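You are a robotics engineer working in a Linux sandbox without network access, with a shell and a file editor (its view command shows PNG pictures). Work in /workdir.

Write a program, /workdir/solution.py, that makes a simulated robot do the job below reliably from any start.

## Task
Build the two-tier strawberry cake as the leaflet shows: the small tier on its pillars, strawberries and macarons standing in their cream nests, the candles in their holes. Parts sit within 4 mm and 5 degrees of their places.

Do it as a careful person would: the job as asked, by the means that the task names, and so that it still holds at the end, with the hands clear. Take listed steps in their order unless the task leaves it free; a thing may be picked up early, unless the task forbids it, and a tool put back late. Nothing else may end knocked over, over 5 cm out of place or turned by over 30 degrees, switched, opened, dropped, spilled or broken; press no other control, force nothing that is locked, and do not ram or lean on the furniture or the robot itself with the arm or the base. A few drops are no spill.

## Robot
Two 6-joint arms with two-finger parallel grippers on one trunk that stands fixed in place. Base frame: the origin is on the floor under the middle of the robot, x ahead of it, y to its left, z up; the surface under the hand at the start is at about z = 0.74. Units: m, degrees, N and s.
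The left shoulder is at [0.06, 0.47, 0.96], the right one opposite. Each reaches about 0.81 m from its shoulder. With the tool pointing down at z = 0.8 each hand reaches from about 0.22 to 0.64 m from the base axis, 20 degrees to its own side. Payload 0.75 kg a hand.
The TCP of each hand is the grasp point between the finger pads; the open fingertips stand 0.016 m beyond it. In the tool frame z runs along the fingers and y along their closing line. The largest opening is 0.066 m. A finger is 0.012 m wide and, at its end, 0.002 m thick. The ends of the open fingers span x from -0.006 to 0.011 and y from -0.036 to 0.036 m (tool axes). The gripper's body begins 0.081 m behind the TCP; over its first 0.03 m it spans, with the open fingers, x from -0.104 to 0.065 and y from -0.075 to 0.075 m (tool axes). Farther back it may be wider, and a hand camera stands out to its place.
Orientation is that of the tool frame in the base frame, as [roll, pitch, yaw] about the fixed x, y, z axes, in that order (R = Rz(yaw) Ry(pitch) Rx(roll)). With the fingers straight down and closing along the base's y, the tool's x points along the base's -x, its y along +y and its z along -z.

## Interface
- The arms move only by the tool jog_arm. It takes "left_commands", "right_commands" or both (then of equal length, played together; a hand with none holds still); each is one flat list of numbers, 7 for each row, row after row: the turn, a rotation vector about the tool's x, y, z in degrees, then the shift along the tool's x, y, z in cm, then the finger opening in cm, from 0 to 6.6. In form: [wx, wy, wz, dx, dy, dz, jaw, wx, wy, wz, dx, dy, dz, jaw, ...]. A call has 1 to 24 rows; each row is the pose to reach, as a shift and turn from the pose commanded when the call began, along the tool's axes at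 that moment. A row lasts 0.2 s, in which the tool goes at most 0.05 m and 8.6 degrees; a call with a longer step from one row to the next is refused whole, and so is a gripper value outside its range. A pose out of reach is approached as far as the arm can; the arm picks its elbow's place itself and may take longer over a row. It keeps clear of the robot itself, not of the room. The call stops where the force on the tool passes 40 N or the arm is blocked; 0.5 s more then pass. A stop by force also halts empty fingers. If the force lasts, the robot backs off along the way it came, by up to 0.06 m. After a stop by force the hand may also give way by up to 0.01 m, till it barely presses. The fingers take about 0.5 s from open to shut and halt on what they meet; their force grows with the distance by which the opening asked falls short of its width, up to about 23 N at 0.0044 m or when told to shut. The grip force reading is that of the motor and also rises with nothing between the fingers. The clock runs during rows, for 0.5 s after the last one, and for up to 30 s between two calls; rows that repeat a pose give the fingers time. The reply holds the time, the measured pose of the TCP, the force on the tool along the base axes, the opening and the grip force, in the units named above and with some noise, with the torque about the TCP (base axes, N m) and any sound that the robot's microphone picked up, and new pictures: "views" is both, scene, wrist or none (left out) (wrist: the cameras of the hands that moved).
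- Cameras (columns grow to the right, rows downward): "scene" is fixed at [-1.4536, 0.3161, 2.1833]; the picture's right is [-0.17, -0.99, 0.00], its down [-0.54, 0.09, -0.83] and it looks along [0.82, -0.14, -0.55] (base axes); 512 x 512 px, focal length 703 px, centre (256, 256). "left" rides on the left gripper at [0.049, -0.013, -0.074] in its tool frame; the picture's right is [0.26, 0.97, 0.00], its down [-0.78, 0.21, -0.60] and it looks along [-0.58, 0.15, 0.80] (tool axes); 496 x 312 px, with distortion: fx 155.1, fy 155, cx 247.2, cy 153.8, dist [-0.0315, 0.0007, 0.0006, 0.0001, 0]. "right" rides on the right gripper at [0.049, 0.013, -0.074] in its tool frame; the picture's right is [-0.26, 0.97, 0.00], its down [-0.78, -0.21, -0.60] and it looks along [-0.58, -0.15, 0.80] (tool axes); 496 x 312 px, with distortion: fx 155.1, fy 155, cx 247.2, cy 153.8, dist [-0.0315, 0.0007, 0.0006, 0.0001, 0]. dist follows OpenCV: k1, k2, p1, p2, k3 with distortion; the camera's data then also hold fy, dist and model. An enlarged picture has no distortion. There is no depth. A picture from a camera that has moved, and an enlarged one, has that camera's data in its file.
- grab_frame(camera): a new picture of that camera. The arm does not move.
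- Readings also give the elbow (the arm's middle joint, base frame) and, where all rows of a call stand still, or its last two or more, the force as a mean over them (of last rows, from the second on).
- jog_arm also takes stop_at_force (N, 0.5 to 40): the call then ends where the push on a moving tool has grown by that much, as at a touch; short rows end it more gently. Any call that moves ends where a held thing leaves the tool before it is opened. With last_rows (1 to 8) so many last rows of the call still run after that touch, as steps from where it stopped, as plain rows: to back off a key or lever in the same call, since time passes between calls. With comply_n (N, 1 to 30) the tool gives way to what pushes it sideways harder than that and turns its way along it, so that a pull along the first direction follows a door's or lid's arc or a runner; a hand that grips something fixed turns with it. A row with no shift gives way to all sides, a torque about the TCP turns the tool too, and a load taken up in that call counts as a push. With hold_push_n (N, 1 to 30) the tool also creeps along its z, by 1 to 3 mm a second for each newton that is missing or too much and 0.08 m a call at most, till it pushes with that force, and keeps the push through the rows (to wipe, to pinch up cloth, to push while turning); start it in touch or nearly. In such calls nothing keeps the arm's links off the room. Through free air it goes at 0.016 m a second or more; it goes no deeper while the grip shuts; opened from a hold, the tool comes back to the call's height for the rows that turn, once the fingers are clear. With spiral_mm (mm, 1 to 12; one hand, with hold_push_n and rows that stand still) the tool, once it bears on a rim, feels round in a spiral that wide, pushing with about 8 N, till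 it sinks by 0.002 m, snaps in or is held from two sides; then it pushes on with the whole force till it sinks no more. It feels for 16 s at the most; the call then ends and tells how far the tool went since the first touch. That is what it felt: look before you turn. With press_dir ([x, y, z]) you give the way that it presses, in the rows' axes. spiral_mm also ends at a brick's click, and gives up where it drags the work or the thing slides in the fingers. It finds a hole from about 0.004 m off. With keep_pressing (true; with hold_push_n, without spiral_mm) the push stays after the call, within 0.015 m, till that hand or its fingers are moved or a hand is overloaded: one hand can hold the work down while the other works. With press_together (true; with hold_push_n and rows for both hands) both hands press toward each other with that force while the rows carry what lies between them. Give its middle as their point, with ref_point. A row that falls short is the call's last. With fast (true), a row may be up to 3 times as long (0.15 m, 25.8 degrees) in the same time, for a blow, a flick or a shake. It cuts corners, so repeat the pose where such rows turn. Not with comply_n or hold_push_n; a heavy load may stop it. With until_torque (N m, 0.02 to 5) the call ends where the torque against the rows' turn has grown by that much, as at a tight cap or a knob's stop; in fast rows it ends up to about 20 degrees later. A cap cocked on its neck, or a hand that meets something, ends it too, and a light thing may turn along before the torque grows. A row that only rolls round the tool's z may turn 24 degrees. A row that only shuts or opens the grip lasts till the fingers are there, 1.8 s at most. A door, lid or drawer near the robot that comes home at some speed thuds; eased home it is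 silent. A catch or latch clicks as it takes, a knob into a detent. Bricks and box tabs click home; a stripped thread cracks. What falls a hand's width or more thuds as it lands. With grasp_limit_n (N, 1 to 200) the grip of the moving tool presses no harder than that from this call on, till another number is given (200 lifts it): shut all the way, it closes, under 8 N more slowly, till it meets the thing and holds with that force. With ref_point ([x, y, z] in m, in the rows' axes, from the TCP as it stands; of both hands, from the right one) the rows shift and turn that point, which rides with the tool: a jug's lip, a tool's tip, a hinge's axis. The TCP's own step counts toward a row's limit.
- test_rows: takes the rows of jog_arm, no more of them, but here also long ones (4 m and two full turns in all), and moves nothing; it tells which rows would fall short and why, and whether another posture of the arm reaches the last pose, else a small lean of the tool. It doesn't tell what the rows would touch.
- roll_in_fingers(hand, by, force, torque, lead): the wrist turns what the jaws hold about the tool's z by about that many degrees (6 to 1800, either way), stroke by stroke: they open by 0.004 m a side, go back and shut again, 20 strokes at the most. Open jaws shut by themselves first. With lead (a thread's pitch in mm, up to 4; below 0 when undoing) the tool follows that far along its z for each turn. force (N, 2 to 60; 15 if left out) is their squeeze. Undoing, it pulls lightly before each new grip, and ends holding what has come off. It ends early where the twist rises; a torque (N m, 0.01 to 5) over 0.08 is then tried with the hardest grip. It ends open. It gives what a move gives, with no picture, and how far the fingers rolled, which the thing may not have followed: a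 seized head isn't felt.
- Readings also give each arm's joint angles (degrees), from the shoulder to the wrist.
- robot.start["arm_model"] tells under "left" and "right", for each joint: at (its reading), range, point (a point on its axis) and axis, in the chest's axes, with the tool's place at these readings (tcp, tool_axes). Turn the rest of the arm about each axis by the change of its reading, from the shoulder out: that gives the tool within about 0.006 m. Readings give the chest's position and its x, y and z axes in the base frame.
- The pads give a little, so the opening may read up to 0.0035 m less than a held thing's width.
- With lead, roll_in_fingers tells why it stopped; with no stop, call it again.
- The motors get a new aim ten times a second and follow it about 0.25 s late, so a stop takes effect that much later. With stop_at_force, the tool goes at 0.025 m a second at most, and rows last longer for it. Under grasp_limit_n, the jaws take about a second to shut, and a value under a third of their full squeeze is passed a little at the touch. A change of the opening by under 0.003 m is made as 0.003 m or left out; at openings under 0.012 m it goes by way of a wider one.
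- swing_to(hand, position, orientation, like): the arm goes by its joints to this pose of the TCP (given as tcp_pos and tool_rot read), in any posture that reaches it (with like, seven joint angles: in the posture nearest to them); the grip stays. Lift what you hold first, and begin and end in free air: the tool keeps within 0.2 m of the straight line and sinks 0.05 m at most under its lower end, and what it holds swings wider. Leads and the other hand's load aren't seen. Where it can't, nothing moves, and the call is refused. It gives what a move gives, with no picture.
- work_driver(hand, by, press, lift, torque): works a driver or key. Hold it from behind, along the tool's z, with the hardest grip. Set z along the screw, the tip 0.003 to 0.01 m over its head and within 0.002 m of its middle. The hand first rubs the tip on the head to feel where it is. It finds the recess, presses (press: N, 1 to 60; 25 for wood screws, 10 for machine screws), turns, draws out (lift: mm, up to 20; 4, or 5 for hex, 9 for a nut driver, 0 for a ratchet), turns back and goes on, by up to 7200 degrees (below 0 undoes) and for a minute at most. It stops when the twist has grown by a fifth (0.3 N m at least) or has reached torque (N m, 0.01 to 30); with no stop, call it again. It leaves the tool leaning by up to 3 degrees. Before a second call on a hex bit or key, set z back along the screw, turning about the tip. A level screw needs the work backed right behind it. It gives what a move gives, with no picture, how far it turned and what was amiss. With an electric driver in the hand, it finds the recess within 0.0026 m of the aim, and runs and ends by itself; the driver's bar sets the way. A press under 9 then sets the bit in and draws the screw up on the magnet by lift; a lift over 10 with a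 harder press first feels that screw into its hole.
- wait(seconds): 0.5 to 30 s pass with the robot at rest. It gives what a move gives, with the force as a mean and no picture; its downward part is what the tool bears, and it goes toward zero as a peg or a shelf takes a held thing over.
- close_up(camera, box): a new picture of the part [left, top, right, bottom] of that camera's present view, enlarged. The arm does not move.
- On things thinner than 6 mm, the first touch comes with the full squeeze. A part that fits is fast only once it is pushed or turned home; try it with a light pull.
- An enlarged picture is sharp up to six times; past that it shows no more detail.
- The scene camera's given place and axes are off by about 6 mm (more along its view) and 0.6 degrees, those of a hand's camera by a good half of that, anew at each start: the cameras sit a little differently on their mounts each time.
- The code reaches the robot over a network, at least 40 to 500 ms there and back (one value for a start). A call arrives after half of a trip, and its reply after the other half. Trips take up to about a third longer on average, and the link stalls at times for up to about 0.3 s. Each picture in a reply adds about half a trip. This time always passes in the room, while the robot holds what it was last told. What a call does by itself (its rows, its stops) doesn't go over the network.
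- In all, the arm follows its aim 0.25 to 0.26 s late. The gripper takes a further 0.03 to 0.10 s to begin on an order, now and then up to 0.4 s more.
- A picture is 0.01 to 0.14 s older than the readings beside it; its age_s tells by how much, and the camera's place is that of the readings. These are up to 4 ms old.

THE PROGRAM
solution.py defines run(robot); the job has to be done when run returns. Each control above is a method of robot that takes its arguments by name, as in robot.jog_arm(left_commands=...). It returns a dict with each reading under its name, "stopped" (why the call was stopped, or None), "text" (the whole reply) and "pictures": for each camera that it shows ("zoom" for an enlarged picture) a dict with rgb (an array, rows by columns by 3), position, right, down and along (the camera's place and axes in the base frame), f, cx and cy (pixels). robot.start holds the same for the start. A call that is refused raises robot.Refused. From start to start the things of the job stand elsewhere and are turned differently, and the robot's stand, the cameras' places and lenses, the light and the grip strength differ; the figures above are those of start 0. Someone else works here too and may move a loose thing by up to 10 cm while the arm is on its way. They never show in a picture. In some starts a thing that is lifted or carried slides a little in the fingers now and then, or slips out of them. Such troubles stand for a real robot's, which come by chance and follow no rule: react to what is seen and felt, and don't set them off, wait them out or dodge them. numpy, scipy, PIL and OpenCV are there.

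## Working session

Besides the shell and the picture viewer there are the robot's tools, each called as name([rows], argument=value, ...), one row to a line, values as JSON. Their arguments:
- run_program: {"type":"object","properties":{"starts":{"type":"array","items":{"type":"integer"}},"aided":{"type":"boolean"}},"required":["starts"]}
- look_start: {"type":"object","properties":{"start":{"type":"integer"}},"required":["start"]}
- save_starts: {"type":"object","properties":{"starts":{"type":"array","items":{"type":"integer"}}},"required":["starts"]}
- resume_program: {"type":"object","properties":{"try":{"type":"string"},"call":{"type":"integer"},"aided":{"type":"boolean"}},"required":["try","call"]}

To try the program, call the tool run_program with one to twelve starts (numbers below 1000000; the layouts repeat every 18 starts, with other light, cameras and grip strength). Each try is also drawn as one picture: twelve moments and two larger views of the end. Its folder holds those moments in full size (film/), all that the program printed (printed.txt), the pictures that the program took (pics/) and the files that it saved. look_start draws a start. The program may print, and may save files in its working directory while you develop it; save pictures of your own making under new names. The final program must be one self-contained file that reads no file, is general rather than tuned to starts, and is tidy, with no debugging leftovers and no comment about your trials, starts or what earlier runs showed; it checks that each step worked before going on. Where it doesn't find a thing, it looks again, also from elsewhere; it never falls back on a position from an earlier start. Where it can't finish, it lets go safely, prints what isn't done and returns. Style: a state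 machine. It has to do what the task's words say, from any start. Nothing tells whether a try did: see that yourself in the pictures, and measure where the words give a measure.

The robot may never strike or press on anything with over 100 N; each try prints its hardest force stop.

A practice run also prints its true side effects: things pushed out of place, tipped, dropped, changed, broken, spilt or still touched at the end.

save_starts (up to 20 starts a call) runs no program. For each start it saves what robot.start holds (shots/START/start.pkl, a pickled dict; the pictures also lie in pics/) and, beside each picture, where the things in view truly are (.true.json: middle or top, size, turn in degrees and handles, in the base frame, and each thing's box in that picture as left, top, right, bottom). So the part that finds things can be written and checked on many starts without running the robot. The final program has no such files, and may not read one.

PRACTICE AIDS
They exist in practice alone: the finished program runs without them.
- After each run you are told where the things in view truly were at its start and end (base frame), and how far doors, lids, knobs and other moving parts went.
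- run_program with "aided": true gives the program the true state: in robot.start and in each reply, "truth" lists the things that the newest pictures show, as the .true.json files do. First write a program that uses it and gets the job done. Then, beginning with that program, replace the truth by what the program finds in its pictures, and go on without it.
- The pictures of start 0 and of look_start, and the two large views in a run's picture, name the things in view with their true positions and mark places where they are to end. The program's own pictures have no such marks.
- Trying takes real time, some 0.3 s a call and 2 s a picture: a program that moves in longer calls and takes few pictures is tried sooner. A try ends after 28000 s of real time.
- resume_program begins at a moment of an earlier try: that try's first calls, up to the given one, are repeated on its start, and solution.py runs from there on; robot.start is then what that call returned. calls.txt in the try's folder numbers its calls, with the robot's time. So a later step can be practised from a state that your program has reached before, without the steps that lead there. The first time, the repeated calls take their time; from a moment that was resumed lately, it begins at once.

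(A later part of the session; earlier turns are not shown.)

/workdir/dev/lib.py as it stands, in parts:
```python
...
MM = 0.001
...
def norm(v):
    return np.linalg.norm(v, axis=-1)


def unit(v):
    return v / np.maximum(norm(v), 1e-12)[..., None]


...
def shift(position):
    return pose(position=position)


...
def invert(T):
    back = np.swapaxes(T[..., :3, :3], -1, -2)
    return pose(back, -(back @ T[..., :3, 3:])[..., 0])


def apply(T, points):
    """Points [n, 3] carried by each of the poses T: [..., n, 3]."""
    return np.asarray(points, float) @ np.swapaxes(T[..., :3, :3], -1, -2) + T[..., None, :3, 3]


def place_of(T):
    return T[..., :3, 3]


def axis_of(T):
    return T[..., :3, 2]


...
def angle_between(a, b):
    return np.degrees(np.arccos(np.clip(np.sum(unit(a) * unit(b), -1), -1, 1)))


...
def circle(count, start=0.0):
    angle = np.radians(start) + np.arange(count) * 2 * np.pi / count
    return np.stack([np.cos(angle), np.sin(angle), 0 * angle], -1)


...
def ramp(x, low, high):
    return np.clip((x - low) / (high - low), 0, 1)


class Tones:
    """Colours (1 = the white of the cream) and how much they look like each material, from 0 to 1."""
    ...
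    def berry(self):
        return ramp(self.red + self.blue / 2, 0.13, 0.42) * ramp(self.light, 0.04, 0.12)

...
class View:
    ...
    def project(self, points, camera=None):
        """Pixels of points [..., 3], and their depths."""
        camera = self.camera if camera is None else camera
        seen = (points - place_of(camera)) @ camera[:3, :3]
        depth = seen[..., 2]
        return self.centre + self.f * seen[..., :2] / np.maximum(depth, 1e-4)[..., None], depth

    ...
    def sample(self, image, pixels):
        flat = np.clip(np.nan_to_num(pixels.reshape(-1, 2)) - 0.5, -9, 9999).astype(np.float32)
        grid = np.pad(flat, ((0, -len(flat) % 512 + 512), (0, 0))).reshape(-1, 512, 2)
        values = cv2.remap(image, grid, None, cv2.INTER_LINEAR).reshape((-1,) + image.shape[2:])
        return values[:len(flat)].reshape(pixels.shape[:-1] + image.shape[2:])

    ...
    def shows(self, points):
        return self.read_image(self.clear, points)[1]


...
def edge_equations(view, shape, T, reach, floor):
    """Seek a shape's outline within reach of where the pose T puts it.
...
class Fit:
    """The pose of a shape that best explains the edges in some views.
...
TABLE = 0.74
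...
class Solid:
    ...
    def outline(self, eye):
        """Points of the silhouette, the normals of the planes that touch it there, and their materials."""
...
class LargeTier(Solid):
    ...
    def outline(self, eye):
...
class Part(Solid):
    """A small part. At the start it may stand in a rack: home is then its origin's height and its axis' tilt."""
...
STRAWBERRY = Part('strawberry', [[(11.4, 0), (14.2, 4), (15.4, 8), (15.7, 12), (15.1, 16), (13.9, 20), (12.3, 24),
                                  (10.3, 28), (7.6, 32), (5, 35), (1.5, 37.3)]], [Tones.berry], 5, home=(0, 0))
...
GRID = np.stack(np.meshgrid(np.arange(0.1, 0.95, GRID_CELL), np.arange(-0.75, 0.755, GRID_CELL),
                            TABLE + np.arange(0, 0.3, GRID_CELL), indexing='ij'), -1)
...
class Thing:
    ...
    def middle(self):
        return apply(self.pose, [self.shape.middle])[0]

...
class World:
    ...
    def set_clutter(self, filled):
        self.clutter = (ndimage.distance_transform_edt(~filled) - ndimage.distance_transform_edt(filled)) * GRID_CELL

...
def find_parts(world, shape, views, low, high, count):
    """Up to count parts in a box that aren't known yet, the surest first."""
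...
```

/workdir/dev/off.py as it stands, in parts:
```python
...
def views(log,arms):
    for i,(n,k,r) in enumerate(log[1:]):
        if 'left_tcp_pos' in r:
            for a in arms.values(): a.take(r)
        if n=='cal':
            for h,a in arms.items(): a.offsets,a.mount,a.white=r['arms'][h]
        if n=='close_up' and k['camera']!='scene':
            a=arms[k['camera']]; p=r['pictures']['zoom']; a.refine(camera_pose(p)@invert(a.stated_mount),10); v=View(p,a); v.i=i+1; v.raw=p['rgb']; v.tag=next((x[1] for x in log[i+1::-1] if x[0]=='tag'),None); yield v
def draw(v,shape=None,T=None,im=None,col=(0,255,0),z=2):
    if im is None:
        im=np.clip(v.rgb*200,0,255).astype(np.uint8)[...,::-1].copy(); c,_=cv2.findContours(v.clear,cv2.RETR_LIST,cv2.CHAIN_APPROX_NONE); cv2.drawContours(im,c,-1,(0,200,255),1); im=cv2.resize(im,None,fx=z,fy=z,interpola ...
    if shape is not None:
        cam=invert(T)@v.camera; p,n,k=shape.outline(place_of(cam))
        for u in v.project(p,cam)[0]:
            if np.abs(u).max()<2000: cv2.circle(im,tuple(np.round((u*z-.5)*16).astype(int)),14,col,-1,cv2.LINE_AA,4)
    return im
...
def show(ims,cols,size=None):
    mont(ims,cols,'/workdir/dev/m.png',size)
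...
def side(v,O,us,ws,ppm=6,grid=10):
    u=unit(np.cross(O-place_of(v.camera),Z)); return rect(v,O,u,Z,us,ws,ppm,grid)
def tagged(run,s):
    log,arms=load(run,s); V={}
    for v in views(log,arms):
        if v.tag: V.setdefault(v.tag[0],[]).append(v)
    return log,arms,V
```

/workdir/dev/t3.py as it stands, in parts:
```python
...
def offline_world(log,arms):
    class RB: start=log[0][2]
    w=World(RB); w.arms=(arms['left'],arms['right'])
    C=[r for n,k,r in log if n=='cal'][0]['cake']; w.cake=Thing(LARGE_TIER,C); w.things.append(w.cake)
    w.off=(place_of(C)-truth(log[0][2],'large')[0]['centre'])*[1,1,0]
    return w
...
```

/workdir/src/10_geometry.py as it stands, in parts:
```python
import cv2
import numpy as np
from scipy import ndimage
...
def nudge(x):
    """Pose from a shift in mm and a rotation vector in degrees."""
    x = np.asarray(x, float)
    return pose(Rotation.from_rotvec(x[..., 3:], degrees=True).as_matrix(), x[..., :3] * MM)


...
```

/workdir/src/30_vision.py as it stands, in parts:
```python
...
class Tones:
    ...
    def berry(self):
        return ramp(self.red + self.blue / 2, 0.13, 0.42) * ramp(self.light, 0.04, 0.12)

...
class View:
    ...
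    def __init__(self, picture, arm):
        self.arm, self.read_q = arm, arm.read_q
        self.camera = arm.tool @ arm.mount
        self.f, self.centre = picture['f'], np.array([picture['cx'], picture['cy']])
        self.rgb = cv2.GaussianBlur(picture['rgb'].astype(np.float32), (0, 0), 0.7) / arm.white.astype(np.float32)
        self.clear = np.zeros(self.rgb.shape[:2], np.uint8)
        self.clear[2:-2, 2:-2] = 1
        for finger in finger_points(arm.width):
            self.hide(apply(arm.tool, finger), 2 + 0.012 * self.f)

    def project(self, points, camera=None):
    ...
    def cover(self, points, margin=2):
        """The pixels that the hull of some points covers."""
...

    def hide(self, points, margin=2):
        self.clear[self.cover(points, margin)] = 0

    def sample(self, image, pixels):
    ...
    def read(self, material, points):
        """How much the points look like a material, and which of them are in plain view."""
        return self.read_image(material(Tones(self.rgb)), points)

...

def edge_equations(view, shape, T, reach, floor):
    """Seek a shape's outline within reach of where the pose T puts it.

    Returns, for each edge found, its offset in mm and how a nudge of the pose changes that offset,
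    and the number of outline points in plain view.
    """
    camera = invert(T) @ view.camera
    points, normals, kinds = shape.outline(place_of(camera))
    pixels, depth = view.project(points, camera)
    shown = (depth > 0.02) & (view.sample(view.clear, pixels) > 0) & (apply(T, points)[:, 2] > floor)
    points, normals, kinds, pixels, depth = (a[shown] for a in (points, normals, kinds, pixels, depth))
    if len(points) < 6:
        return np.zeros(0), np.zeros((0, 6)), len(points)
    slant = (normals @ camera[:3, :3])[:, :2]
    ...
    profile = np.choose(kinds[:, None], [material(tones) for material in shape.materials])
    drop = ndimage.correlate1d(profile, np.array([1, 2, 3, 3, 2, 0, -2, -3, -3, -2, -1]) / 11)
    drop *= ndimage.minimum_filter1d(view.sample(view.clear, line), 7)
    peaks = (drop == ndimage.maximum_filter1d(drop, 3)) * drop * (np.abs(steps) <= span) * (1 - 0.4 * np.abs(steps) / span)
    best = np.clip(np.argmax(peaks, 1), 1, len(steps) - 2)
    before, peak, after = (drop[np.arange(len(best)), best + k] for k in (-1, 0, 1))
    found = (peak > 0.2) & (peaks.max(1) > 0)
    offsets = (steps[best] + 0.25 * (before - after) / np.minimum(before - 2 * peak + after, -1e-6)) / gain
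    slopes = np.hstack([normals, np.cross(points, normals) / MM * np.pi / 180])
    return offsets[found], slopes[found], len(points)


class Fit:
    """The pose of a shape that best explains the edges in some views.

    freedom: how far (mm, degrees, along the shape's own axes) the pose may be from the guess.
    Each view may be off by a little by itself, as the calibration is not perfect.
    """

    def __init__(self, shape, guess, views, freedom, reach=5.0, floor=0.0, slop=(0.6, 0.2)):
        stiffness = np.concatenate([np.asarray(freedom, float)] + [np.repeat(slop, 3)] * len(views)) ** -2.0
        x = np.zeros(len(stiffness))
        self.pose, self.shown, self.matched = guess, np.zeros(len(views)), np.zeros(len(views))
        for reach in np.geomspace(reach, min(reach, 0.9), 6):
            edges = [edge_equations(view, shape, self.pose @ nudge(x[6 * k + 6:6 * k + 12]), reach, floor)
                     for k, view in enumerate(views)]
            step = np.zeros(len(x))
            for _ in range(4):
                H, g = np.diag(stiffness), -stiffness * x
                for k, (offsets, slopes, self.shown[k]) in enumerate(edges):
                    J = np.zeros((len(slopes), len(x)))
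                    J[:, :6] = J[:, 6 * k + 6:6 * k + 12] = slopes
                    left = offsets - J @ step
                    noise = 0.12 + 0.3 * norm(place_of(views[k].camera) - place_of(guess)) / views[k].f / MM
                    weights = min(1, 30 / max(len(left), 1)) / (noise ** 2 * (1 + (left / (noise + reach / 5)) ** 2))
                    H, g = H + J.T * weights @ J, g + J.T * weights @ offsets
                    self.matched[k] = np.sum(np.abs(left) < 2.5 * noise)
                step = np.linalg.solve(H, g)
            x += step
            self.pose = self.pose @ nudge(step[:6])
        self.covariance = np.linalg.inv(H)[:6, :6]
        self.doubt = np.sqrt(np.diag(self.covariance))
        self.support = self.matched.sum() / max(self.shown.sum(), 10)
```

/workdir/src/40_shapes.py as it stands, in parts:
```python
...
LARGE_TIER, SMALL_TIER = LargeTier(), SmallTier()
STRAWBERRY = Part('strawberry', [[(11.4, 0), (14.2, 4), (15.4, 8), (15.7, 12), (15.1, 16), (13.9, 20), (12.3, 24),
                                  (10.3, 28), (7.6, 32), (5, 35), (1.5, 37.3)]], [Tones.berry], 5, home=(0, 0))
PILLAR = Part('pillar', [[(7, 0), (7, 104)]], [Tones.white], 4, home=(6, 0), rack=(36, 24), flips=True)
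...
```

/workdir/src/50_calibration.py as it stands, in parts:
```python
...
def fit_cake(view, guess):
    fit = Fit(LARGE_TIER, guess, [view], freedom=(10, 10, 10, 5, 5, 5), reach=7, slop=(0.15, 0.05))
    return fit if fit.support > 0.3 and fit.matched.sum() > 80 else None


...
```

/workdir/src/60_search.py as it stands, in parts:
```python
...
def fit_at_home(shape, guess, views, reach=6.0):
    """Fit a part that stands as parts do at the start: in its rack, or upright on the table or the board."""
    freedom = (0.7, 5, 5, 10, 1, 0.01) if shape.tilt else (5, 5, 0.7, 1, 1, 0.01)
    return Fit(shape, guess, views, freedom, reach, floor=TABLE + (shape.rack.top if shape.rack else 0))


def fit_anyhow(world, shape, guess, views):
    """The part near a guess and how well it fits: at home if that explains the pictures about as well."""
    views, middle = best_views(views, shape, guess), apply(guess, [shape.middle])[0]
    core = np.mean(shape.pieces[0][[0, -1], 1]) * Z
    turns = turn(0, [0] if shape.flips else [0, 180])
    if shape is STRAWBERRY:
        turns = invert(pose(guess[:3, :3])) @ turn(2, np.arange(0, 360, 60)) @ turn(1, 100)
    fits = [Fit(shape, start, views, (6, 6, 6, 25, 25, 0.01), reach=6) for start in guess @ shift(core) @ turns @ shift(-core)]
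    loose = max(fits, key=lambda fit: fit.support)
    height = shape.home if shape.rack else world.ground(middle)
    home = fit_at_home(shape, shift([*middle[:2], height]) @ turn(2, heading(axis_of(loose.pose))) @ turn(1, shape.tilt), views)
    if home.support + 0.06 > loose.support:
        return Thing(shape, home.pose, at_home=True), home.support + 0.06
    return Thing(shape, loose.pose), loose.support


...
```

View /workdir/dev/m.png

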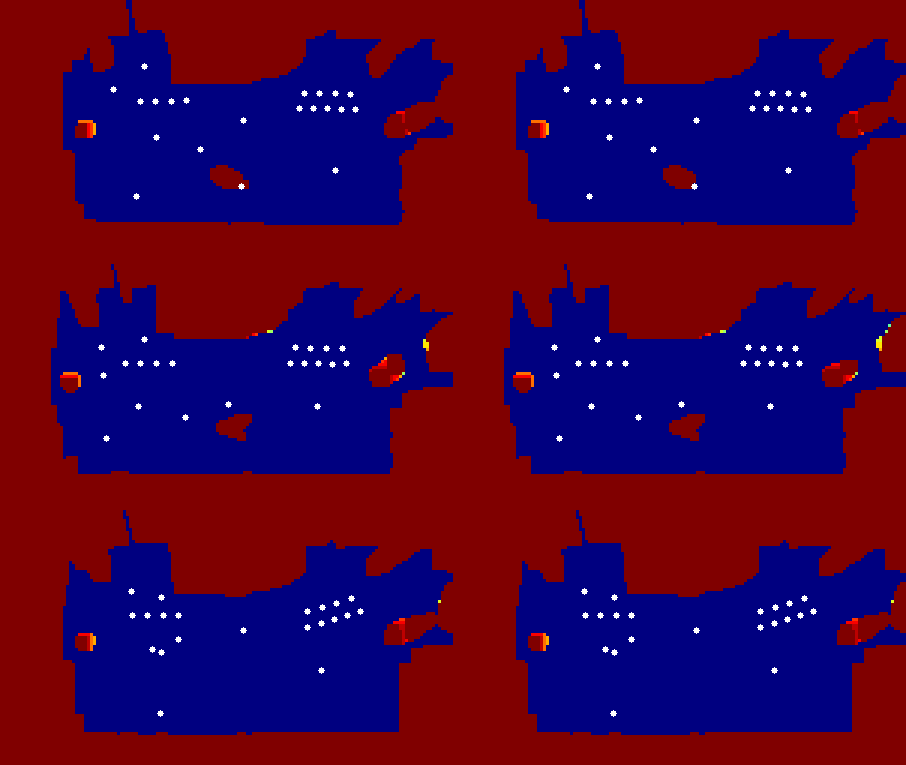

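```bash
cd /workdir/dev; cat > t5.py <<'E'
from t3 import *
ims=[]
for s in (1,6,9):
    log,arms,V=tagged(25,s); w=offline_world(log,arms); w.set_clutter(GRID[...,2]<TABLE-1+(GRID[...,0]>.9)*1.1)
    vs=V['strawb']; p=vs[0].tag[1]
    for sub in ([0,1,2,3,4],[0,1],[1,2],[0,4],[3],[4]):
        t=time.time(); F=find_parts(w,STRAWBERRY,[vs[k] for k in sub],np.array([*(p[:2]-.03),.745]),np.array([*(p[:2]+.03),.79]),1)
        print(s,sub,[(th.at_home,((th.middle-p)*1000).round(1),axis_of(th.pose)) for th in F],round(time.time()-t,1))
        if len(sub)==5: ims+=[draw(v,STRAWBERRY,F[0].pose,z=1) for v in vs]
show(ims,5,(330,208))
E
python3 t5.py
```

```text
1 [0, 1, 2, 3, 4] [(True, array([ 2.7,  2.3, -0.4]), array([-0.02,  0.04,  1.  ]))] 0.7
1 [0, 1] [(True, array([ 2.8,  1.5, -0.4]), array([0.  , 0.02, 1.  ]))] 0.4
1 [1, 2] [(True, array([ 3.2,  3.7, -0.1]), array([-0.02, -0.  ,  1.  ]))] 0.3
1 [0, 4] [(True, array([2.3, 1.8, 0.2]), array([-0.02,  0.  ,  1.  ]))] 0.4
1 [3] [(False, array([ 9.6,  0.1, -8.5]), array([ 0.92, -0.35, -0.18]))] 0.1
1 [4] [(True, array([ 2.8,  2.1, -0.2]), array([-0., -0.,  1.]))] 0.1
6 [0, 1, 2, 3, 4] [(True, array([-2.6, -0.8,  0.6]), array([-0.01,  0.  ,  1.  ]))] 0.5
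6 [0, 1] [(False, array([-3.2, -5.1, -4.1]), array([-0.19, -0.93, -0.32]))] 0.3
6 [1, 2] [(True, array([-2.6, -1.3,  0.5]), array([-0.02,  0.  ,  1.  ]))] 0.3
6 [0, 4] [(True, array([-2.1,  0.1, -1.2]), array([-0.03,  0.06,  1.  ]))] 0.3
6 [3] [(False, array([ 3.3, -1.8, -8.7]), array([ 0.89, -0.23, -0.39]))] 0.1
6 [4] [(True, array([-1.9, -0.1, -0.9]), array([ 0., -0.,  1.]))] 0.1
9 [0, 1, 2, 3, 4] [(True, array([-0.8, -0.8, -0.2]), array([-0.02, -0.01,  1.  ]))] 0.7
9 [0, 1] [(True, array([-0.9, -0.3,  0.2]), array([-0.03, -0.02,  1.  ]))] 0.4
9 [1, 2] [(True, array([-1.1, -1.2, -0.2]), array([-0.02,  0.02,  1.  ]))] 0.3
9 [0, 4] [(True, array([-0.8, -0.9, -0. ]), array([-0.02, -0.03,  1.  ]))] 0.2
9 [3] [(False, array([  3.5, -10. , -14.5]), array([ 0.29, -0.9 , -0.32]))] 0.1
9 [4] [(False, array([  2.1,  -0.4, -11.6]), array([ 0.42,  0.14, -0.9 ]))] 0.1Traceback (most recent call last):
  File "/workdir/dev/t5.py", line 10, in <module>
    show(ims,5,(330,208))
    ~~~~^^^^^^^^^^^^^^^^^
  File "/workdir/dev/off.py", line 26, in show
    mont(ims,cols,'/workdir/dev/m.png',size)
    ~~~~^^^^^^^^^^^^^^^^^^^^^^^^^^^^^^^^^^^^
  File "/workdir/dev/mont.py", line 3, in mont
    if size: ims=[cv2.resize(i,None,fx=size/max(i.shape[:2]),fy=size/max(i.shape[:2]),interpolation=cv2.INTER_AREA if size<max(i.shape[:2]) else cv2.INTER_CUBIC) for i in ims]
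                                       ~~~~^~~~~~~~~~~~~~~~~
TypeError: unsupported operand type(s) for /: 'tuple' and 'int'
```

View /workdir/dev/m.png

```text
The path /workdir/dev/m.png does not exist. Please provide a valid path.
```

```bash
cd /workdir/dev; sed -i 's/(330,208)/300/; s/for sub in .*/for sub in ([0,1,2,3,4],):/' t5.py; python3 t5.py
```

```text
1 [0, 1, 2, 3, 4] [(True, array([ 2.7,  2.3, -0.4]), array([-0.02,  0.04,  1.  ]))] 0.7
6 [0, 1, 2, 3, 4] [(True, array([-2.6, -0.8,  0.6]), array([-0.01,  0.  ,  1.  ]))] 0.5
9 [0, 1, 2, 3, 4] [(True, array([-0.8, -0.8, -0.2]), array([-0.02, -0.01,  1.  ]))] 0.6
```

View /workdir/dev/m.png

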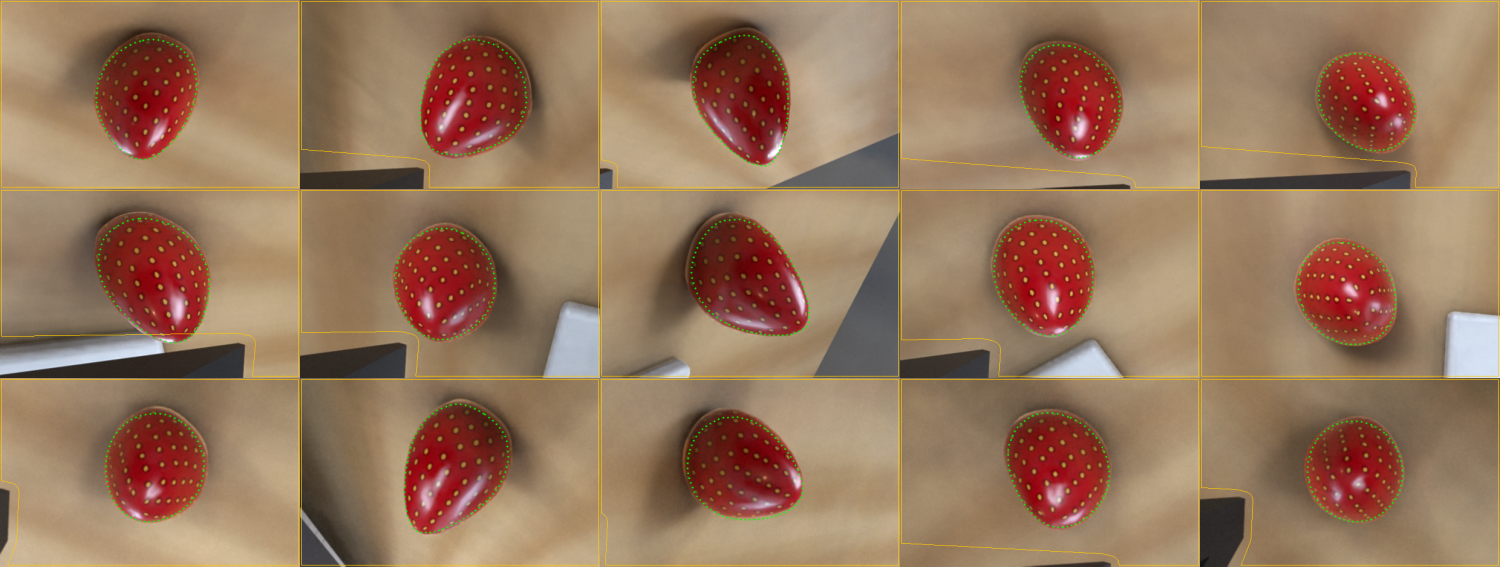

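```bash
cd /workdir/dev; cat > t6.py <<'E'
from t3 import *
ims=[]
D=[]
for s in (1,6,9):
    log,arms,V=tagged(25,s); w=offline_world(log,arms); vs=V['strawb']; p=vs[0].tag[1]
    print({tuple(t['size']) for n,k,r in log for t in r.get('truth',[]) if 'strawb' in t['name']})
    f=Fit(STRAWBERRY,shift([*p[:2],TABLE]),vs,(5,5,3,.5,.5,.01),6); print(f.support,place_of(f.pose),[round(np.degrees(np.arcsin(unit(place_of(v.camera)-p)[2]))) for v in vs])
    D.append((vs,f.pose))
prof=STRAWBERRY.pieces[0]/MM
for it in range(5):
    sh=Part('s',[prof],[Tones.berry],5,home=(0,0)); R=[]
    for i,(vs,T) in enumerate(D):
        T=Fit(sh,T,vs,(5,5,3,.5,.5,.01),3).pose; D[i]=(vs,T)
        for v in vs:
            Tv=Fit(sh,T,[v],(.5,.5,.5,.2,.2,.01),3).pose
            cam=invert(Tv)@v.camera; P,N,K=sh.outline(place_of(cam))
            class One:
                materials=sh.materials
            for j in range(len(P)):
                One.outline=staticmethod(lambda e:(np.repeat(P[j:j+1],6,0),np.repeat(N[j:j+1],6,0),np.zeros(6,int)))
                o,_,_=edge_equations(v,One,Tv,3,0)
                if len(o): R.append((P[j,2]/MM,o[0],norm(N[j,:2]),N[j,2]))
    R=np.array(R); W=np.array([np.interp(R[:,0],prof[:,1],e) for e in np.eye(len(prof))]).T
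    med=np.array([np.median(R[w>.5,1]) if (w>.5).sum()>3 else 0 for w in W.T]); print(med,(W>.5).sum(0))
    prof=prof.copy(); prof[:-1,0]+=med[:-1]*.9; prof[-1,1]+=med[-1]*.7
print(prof.round(1).tolist(),[place_of(T)[2] for _,T in D])
show([draw(v,sh,T,z=1) for vs,T in D for v in vs],5,300)
E
python3 t6.py
```

```text
{(0.033, 0.033, 0.038)}
0.6752873563218391 [0.29 0.3  0.74] [44, 32, 21, 51, 78]
{(0.033, 0.033, 0.038)}
0.7057057057057057 [0.33 0.4  0.74] [43, 57, 21, 55, 80]
{(0.033, 0.033, 0.038)}
0.7558139534883721 [0.27 0.22 0.74] [58, 20, 33, 51, 79]
[ 0.26 -0.22 -0.29 -0.34 -0.4  -0.23 -0.3  -0.28 -0.25 -0.41 -0.55] [ 94 145 100 170 144  68  64  80  59  40  18]
[ 0.35  0.03 -0.05 -0.17 -0.22 -0.17 -0.29 -0.24 -0.47 -0.62 -0.66] [112 122 101 183 104  92  56  79  66  33  17]
[ 0.01  0.03 -0.16 -0.17 -0.13 -0.2  -0.23 -0.33 -0.36 -0.62 -0.59] [130 113 121 156  99 102  55  88  55  30  14]
[ 0.34  0.12 -0.14 -0.13 -0.15 -0.27 -0.18 -0.34 -0.5  -0.84 -0.83] [135 117 117 152 108  92  58  83  58  29   9]
[ 0.35  0.15 -0.03 -0.17 -0.17 -0.24 -0.31 -0.35 -0.51 -0.75 -0.76] [156 113 104 153 115  84  65  74  59  26   7]
[[12.6, 0.0], [14.3, 4.0], [14.8, 8.0], [14.8, 12.0], [14.1, 16.0], [12.9, 20.0], [11.1, 24.0], [8.9, 28.0], [5.7, 32.0], [2.1, 35.0], [1.5, 34.9]] [np.float64(0.7425885115436943), np.float64(0.7437348099226347), np.float64(0.7427721855317009)]
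```

View /workdir/dev/m.png

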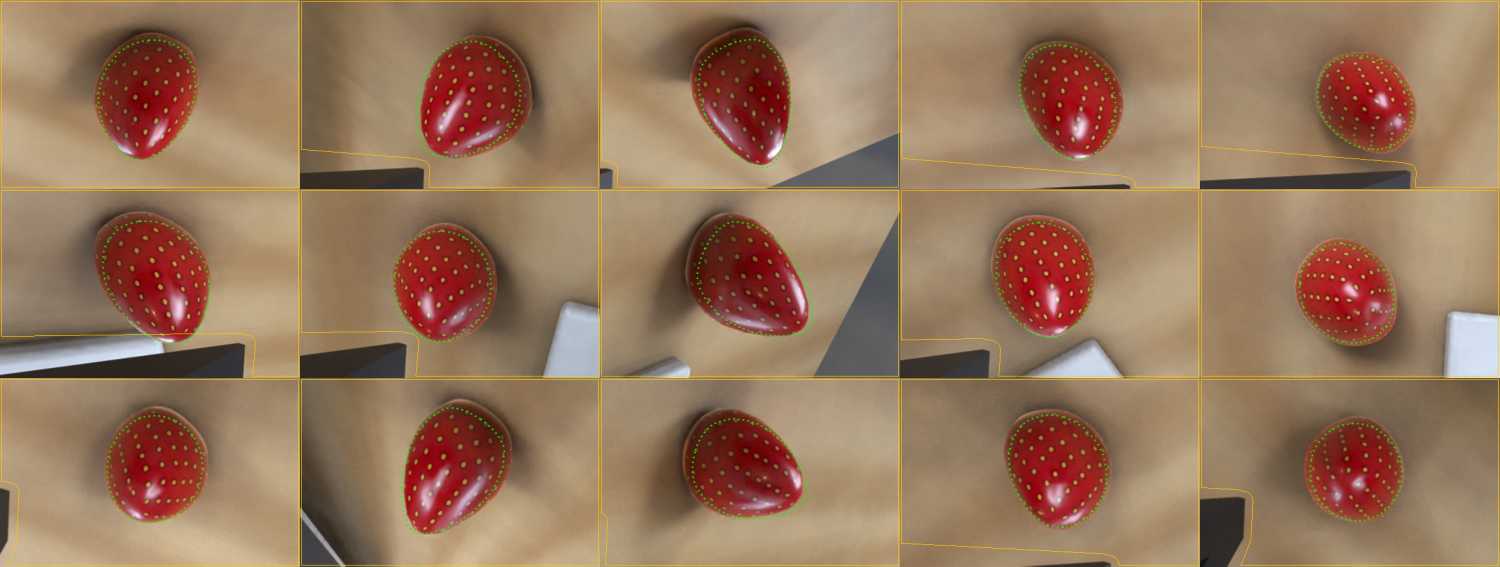

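```bash
cd /workdir/dev; cat > t7.py <<'E'
from t3 import *
ims=[]
for s,k in ((1,2),(6,2),(9,1)):
    log,arms,V=tagged(25,s); vs=V['strawb']; p=vs[0].tag[1]
    f=Fit(STRAWBERRY,shift([*p[:2],TABLE]),vs,(5,5,3,.5,.5,.01),6); v=vs[k]
    T=Fit(STRAWBERRY,f.pose,[v],(.5,.5,.5,.2,.2,.01),3).pose
    ims.append(side(v,place_of(T),(-22,22),(-10,42),10,5))
    w=np.float32(Tones(v.rgb).berry()); 
    class W: pass
    v2=W(); v2.__dict__=dict(v.__dict__); v2.__class__=View; v2.rgb=np.repeat(w[...,None],3,2); ims.append(side(v2,place_of(T),(-22,22),(-10,42),10,5))
    u=unit(np.cross(place_of(T)-place_of(v.camera),Z))
    for z in (12,):
        P=place_of(T)+np.outer(np.arange(12,19,.5),u)*MM+z*MM*Z; c=v.sample(v.rgb,v.project(P)[0]); t=Tones(c); print(c[:,1],t.red+t.blue/2,sep='\n')
show(ims[::2]+ims[1::2],3)
E
python3 t7.py
```

```text
[0.42 0.42 0.37 0.31 0.28 0.29 0.33 0.5  0.77 0.81 0.8  0.79 0.79 0.79]
[0.22 0.23 0.27 0.32 0.35 0.34 0.29 0.14 0.03 0.02 0.02 0.02 0.02 0.02]
[0.34 0.3  0.33 0.37 0.38 0.4  0.43 0.43 0.43 0.61 0.8  0.79 0.8  0.8 ]
[0.16 0.23 0.24 0.22 0.2  0.19 0.19 0.19 0.19 0.09 0.01 0.01 0.01 0.01]
[0.11 0.12 0.13 0.17 0.16 0.17 0.22 0.29 0.49 0.75 0.76 0.77 0.75 0.75]
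[0.6  0.59 0.54 0.41 0.45 0.46 0.38 0.27 0.11 0.03 0.01 0.01 0.02 0.02]
```

View /workdir/dev/m.png

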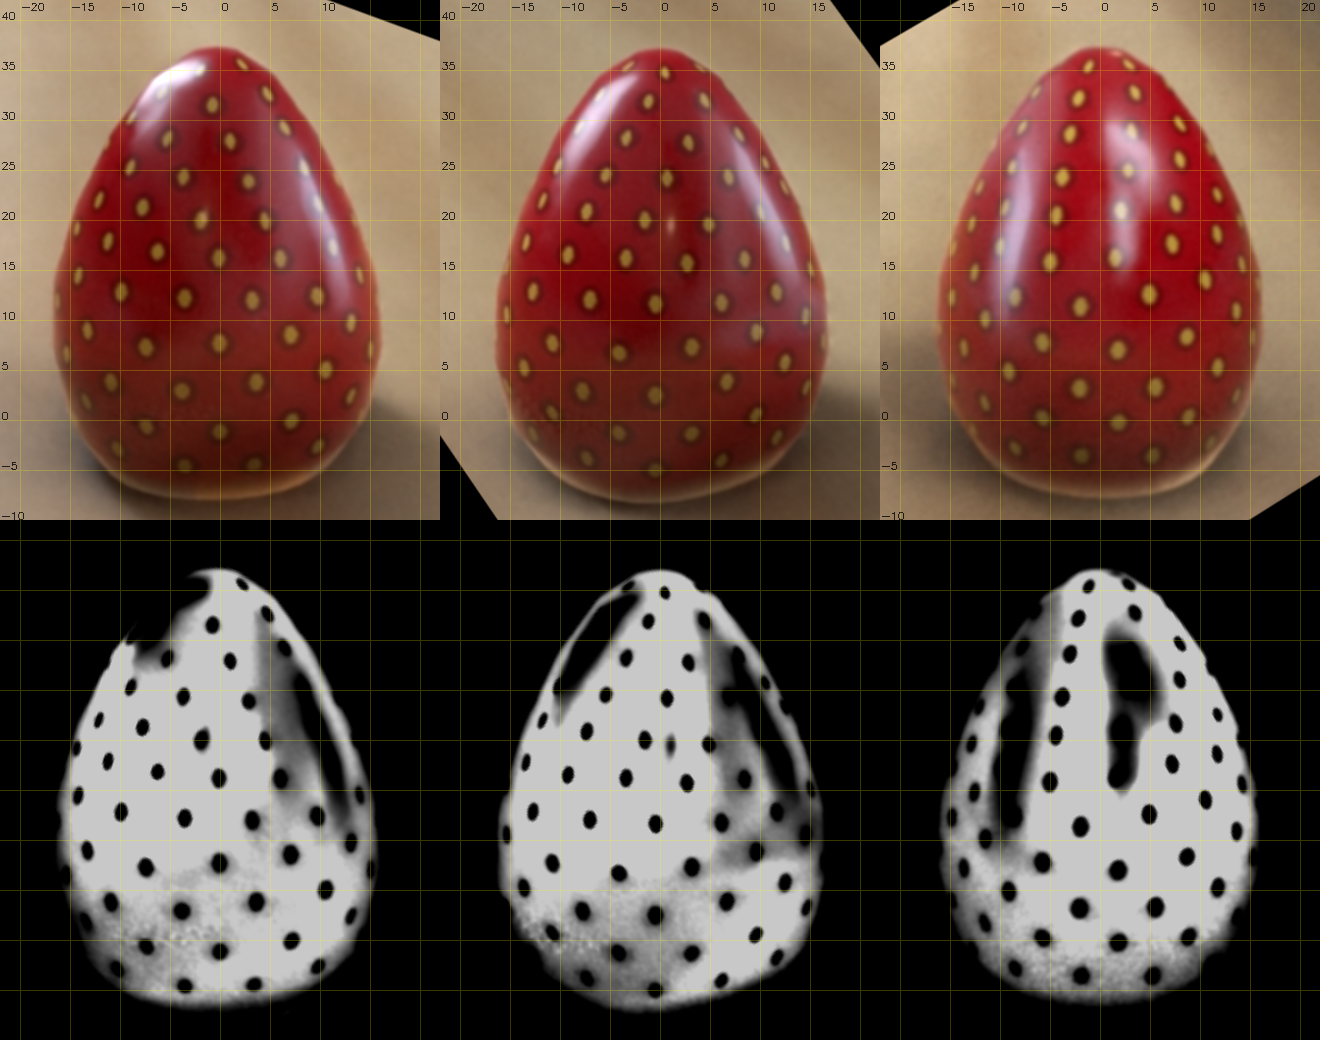

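```bash
cd /workdir/dev; cat > t6.py <<'E'
from t3 import *
D=[]
for s in (1,6,9):
    log,arms,V=tagged(25,s); vs=V['strawb']; p=vs[0].tag[1]; D.append((vs,shift([*p[:2],TABLE])))
    C=[r for n,k,r in log if n=='cal'][0]['cake']
    cv=[v for v in views(log,arms) if not v.tag][5::6]
    for v in cv:
        v.rgb=v.rgb*190/np.float32(v.arm.white) if 0 else v.rgb
    for v in V['survey']:
        P=apply(C,np.vstack([.062*circle(30),.02*circle(10)])); ok=v.shows(P)
        if ok.sum()>30:
            c=v.sample(v.rgb,v.project(P[ok])[0]); t=Tones(c); print(np.percentile(t.red+t.blue/2,[20,50,90]),np.percentile(c[:,1],[10,50])); break
def tone(a,b,g0,g1):
    def f(t):
        green=t.light*(1-t.red-t.blue)
        return ramp(t.red+t.blue/2,a,b)*ramp(green,g0,g1)*ramp(t.light,.04,.12)
    return f
prof=[(12.2,0),(14.6,4),(15.7,8),(16,12),(15.3,16),(14,20),(12.3,24),(10.2,28),(7.5,32),(5,35),(1.8,37.3)]
for name,pr,tn in (('old',STRAWBERRY.pieces[0]/MM,Tones.berry),('a',prof,tone(.06,.24,.7,.45)),('b',prof,tone(.08,.28,.8,.5)),('c',prof,tone(.04,.2,.65,.4)),('d',prof,tone(.08,.2,.75,.45))):
    sh=Part('s',[pr],[tn],5,home=(0,0)); o=[]
    for vs,T in D:
        f=Fit(sh,T,vs,(5,5,3,10,10,.01),6); e=[edge_equations(v,sh,Fit(sh,f.pose,[v],(.5,.5,.5,.2,.2,.01),2).pose,2,0)[0] for v in vs]; e=np.concatenate(e)
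        o+=[f.support,place_of(f.pose)[2]*1000-740,angle_between(axis_of(f.pose),Z),np.median(e)]
    print(name,np.array(o))
E
python3 t6.py
```

```text
[0.06 0.07 0.08] [0.76 0.88]
[0.07 0.07 0.07] [0.69 0.77]
old [ 0.68 -0.06  2.73 -0.08  0.67  0.74  1.51 -0.01  0.75  0.61  1.78 -0.17]
a [ 0.84  0.69  0.92 -0.08  0.85  1.81  0.82  0.02  0.83  0.89  1.97 -0.07]
b [ 0.83  0.51  0.98 -0.07  0.85  1.57  0.84 -0.03  0.83  0.55  1.85 -0.07]
c [ 0.88  0.78  0.88 -0.02  0.85  1.89  0.95  0.05  0.84  1.05  2.07 -0.02]
d [ 0.88  0.91  0.91 -0.02  0.86  2.12  0.88  0.02  0.86  1.22  2.   -0.03]
```

```bash
cd /workdir; python3 - <<'E'
import re
def sub(path, old, new):
    s=open(path).read(); assert s.count(old)==1,(path,old,s.count(old)); open(path,'w').write(s.replace(old,new))
V='src/30_vision.py'
sub('src/10_geometry.py','import cv2\n','import copy\n\nimport cv2\n')
sub(V,"""        return ramp(self.red + self.blue / 2, 0.13, 0.42) * ramp(self.light, 0.04, 0.12)""",
"""        green = self.light * (1 - self.red - self.blue)
        return ramp(self.red + self.blue / 2, 0.08, 0.22) * ramp(green, 0.75, 0.45) * ramp(self.light, 0.04, 0.12)""")
sub(V,"""            self.hide(apply(arm.tool, finger), 2 + 0.012 * self.f)
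""","""            self.hide(apply(arm.tool, finger))
""")
sub(V,'''    def hide(self, points, margin=2):
        self.clear[self.cover(points, margin)] = 0
''','''    def hide(self, points, margin=1.2 * MM):
        distance = max(np.median(norm(points - place_of(self.camera))), 0.09)
        self.clear = self.clear * ~self.cover(points, 2 + margin * self.f / distance)
''')
sub(V,'''def edge_equations(view, shape, T, reach, floor):
    """Seek a shape's outline within reach of where the pose T puts it.

    Returns, for each edge found, its offset in mm and how a nudge of the pose changes that offset,
    and the number of outline points in plain view.
    """''','''def edge_equations(view, shape, frame, local, reach, floor):
    """Seek a shape's outline within reach of where its pose, local to a frame, puts it.

    Returns, for each edge found, its offset in mm and how a nudge of the frame changes that offset,
    and the number of outline points in plain view.
    """
    T = frame @ local''')
sub(V,'''    slopes = np.hstack([normals, np.cross''','''    points, normals = apply(local, points), normals @ local[:3, :3].T
    slopes = np.hstack([normals, np.cross''')
sub(V,'''    freedom: how far (mm, degrees, along the shape's own axes) the pose may be from the guess.
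''','''    freedom: how far (mm, degrees) the pose may be from the guess, along and about the axes of a frame;
    if none is given, they are the base's axes, drawn through the shape's middle.
''')
sub(V,'''reach=5.0, floor=0.0, slop=(0.6, 0.2)):
''','''reach=5.0, floor=0.0, slop=(0.6, 0.2), frame=None):
        frame = shift(apply(guess, [shape.middle])[0]) if frame is None else frame
        local = invert(frame) @ guess
''')
sub(V,'''        self.pose, self.shown, self.matched = guess, np.zeros(len(views)), np.zeros(len(views))''','''        self.shown, self.matched = np.zeros((2, len(views)))''')
sub(V,'''edge_equations(view, shape, self.pose @ nudge(x[6 * k + 6:6 * k + 12]), reach, floor)''','''edge_equations(view, shape, frame @ nudge(x[6 * k + 6:6 * k + 12]), local, reach, floor)''')
sub(V,'''            self.pose = self.pose @ nudge(step[:6])
''','''            frame = frame @ nudge(step[:6])
        self.pose, self.moved = frame @ local, norm(x[:3]) * MM
''')
sub('src/50_calibration.py','''reach=7, slop=(0.15, 0.05))
    return fit if fit.support > 0.3 and''','''reach=7, slop=(0.15, 0.05), frame=guess)
    return fit if fit.support > 0.45 and''')
sub('src/40_shapes.py','''[[(11.4, 0), (14.2, 4), (15.4, 8), (15.7, 12), (15.1, 16), (13.9, 20), (12.3, 24),
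                                  (10.3, 28), (7.6, 32), (5, 35), (1.5, 37.3)]], [Tones.berry], 5, home=(0, 0))''','''[[(12.2, 1), (14.6, 5), (15.7, 9), (16, 13), (15.3, 17), (14, 21), (12.3, 25), (10.2, 29),
                                  (7.5, 33), (5, 36), (1.8, 38.3)], [(11, 0), (11, 1)]], [Tones.berry], 5, home=(0, 0))''')
S='src/60_search.py'
sub(S,'''    freedom = (0.7, 5, 5, 10, 1, 0.01) if shape.tilt else (5, 5, 0.7, 1, 1, 0.01)
    return Fit(shape, guess, views, freedom, reach,''','''    return Fit(shape, guess, views, (5, 5, 0.7, 1, 1, 10), reach,''')
sub(S,'(6, 6, 6, 25, 25, 0.01)','(6, 6, 6, 25, 25, 25)')
E
cat > dev/sub.py <<'E'
def sub(path, old, new):
    import glob
    if '/' not in path: path=glob.glob(f'/workdir/src/{path}*')[0]
    s=open(path).read(); assert s.count(old)==1,(path,old,s.count(old)); open(path,'w').write(s.replace(old,new))
E
dev/build.sh; cd dev; python3 t3.py | cut -c1-420; sed -i 's/for sub in .*/for sub in ([0,1,2,3,4],[0,1],[1,2],[0,4],[0,1,3],[3],[4]):/' t5.py; python3 t5.py
```

```text
small [-2.39  2.45 27.76] -0.6005196757679414 0.3
strawberry 4.8
    True [645. 376. 759.] [ 3. -0.  0.] 2;    True [291. 301. 759.] [4. 1. 0.] 1;    True [721. 273. 759.] [2. 0. 0.] 1;    True [323. -49. 759.] [ 0. -1.  0.] 0;    False [444.  90. 760.] [1. 6. 6.] 110;
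macaron 6.3
    True [609. 132. 764.] [1. 1. 0.] 89;    True [608. 184. 764.] [2. 0. 0.] 88;    True [606. 288. 764.] [3. 0. 0.] 89;    True [607. 236. 764.] [2. 0. 0.] 87;    False [592.  75. 782.] ?? 121;    False [620.  41. 755.] ?? 108;
candle 8.5
    True [ 584. -244.  788.] [-2.  0. -0.] 1;    True [ 583. -290.  788.] [-2.  0. -0.] 0;    True [ 582. -337.  787.] [-2. -0. -1.] 1;    True [ 581. -429.  787.] [-1. -0. -1.] 2;    True [ 582. -383.  787.] [-1. -1. -1.] 1;
pillar 11.1
    True [ 632. -311.  798.] [-3.  1. -0.] 2;    True [ 632. -363.  798.] [-3.  1.  0.] 0;    True [ 631. -415.  798.] [-4.  1. -0.] 0;    True [ 634. -260.  799.] [-3. -0.  1.] 1;    False [717. 413. 792.] ?? 43;    False [707.  76. 758.] ?? 91;
11.9
small [-2.49 -1.27 27.69] 0.11053222356110837 0.3
strawberry 5.2
    True [544. 409. 759.] [-2. -1.  0.] 1;    True [635. 418. 760.] [-3.  0.  1.] 1;    True [660. 272. 759.] [-1. -0.  0.] 0;    True [335. 398. 759.] [-2. -2.  0.] 1;    False [404. 136. 753.] [-1. -1. -1.] 119;
macaron 6.7
    True [583. 181. 764.] ?? 88;    True [583. 234. 765.] ?? 87;    True [583. 286. 765.] ?? 87;    True [583. 337. 764.] ?? 92;
candle 9.0
    True [ 583. -215.  788.] [-2. -1. -0.] 1;    True [ 583. -261.  788.] [-2. -1.  0.] 0;    True [ 583. -307.  787.] [-2. -1. -1.] 1;    True [ 582. -353.  788.] [-2. -1.  0.] 1;    True [ 583. -400.  787.] [-1. -2. -1.] 2;    False [774. 467. 773.] ?? 64;
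pillar 11.7
    True [ 632. -333.  799.] [-3. -0.  1.] 0;    True [ 636. -230.  798.] [-1. -1. -0.] 0;    True [ 633. -386.  797.] [-3. -2. -1.] 0;    True [ 635. -281.  798.] [-2. -1. -0.] 1;    False [693. 135. 762.] ?? 48;    False [742. 464. 775.] ?? 45;
12.5
small [ 2.   -0.02 25.76] 0.18026810948842353 0.3
strawberry 4.7
    True [268. 219. 760.] [ 0. -2.  1.] 3;    True [668. 317. 760.] [-1.  2.  1.] 2;    True [513. 160. 767.] [ 2. -2. -0.] 1;    True [653. 216. 759.] [-1.  1.  0.] 1;    True [470. 217. 766.] [-0. -2. -1.] 1;
macaron 6.3
    True [592. 159. 764.] ?? 92;    True [592. 211. 765.] ?? 86;    True [593. 315. 765.] [-1. -0.  1.] 84;    True [593. 263. 765.] [-0.  0.  1.] 96;    False [553.  77. 769.] ?? 61;    False [634.  24. 756.] ?? 99;
candle 8.7
    True [ 553. -271.  787.] [ 2.  0. -1.] 1;    True [ 566. -315.  787.] [ 2.  0. -1.] 0;    True [ 593. -403.  786.] [ 3.  2. -2.] 2;    True [ 606. -448.  786.] [ 3.  0. -2.] 2;    True [ 579. -359.  787.] [ 2.  0. -1.] 1;    False [738. 412. 794.] ?? 59;
pillar 11.2
    True [ 620. -318.  797.] [ 0.  2. -1.] 1;    True [ 606. -269.  798.] [1. 1. 0.] 1;    True [ 635. -368.  798.] [ 1.  2. -0.] 0;    True [ 650. -418.  797.] [ 1.  2. -1.] 0;    False [740. 415. 764.] ?? 134;    False [702.  65. 758.] ?? 54;
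11.9
1 [0, 1, 2, 3, 4] [(True, array([ 2.4,  2.3, -0. ]), array([-0.  ,  0.01,  1.  ]))] 1.0
1 [0, 1] [(True, array([2.7, 2.9, 0.2]), array([-0.  ,  0.01,  1.  ]))] 0.5
1 [1, 2] [(True, array([ 2.9,  2.3, -0.2]), array([-0.01,  0.  ,  1.  ]))] 0.4
1 [0, 4] [(True, array([2.2, 1.8, 0.1]), array([-0.  ,  0.02,  1.  ]))] 0.4
1 [0, 1, 3] [(True, array([2.4, 2.9, 0.3]), array([0., 0., 1.]))] 0.7
1 [3] [(True, array([1.7, 3.1, 0.2]), array([ 0.01, -0.01,  1.  ]))] 0.1
1 [4] [(True, array([ 2.8,  2. , -0.3]), array([-0.01, -0.  ,  1.  ]))] 0.1
6 [0, 1, 2, 3, 4] [(True, array([-3.1, -0.9,  0.9]), array([-0.01, -0.01,  1.  ]))] 0.8
6 [0, 1] [(True, array([-2.8, -0.5,  1. ]), array([-0.01, -0.  ,  1.  ]))] 0.4
6 [1, 2] [(True, array([-2.7, -1.4,  0.7]), array([-0.01, -0.  ,  1.  ]))] 0.3
6 [0, 4] [(True, array([-3.1, -0.8,  0.5]), array([0.01, 0.  , 1.  ]))] 0.4
6 [0, 1, 3] [(True, array([-3.1, -0.5,  1. ]), array([-0.  , -0.01,  1.  ]))] 0.7
6 [3] [(True, array([-3.5, -0.2,  0.7]), array([-0.  , -0.01,  1.  ]))] 0.2
6 [4] [(True, array([-2.7, -0.8,  0.3]), array([-0.01, -0.01,  1.  ]))] 0.1
9 [0, 1, 2, 3, 4] [(True, array([-1.2, -0.8,  0.2]), array([-0.02, -0.01,  1.  ]))] 0.8
9 [0, 1] [(True, array([-0.9, -0.3,  0. ]), array([-0.02, -0.02,  1.  ]))] 0.5
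9 [1, 2] [(True, array([-1.2, -1.2, -0.2]), array([-0.02,  0.01,  1.  ]))] 0.3
9 [0, 4] [(True, array([-1.2, -0.9,  0.5]), array([-0.02, -0.03,  1.  ]))] 0.2
9 [0, 1, 3] [(True, array([-1. , -0.3,  0.1]), array([-0.01, -0.02,  1.  ]))] 0.6
9 [3] [(True, array([-1.5,  0.1,  0.4]), array([ 0.02, -0.01,  1.  ]))] 0.1
9 [4] [(True, array([-0.9, -1.2,  0.5]), array([-0.  , -0.01,  1.  ]))] 0.1
```

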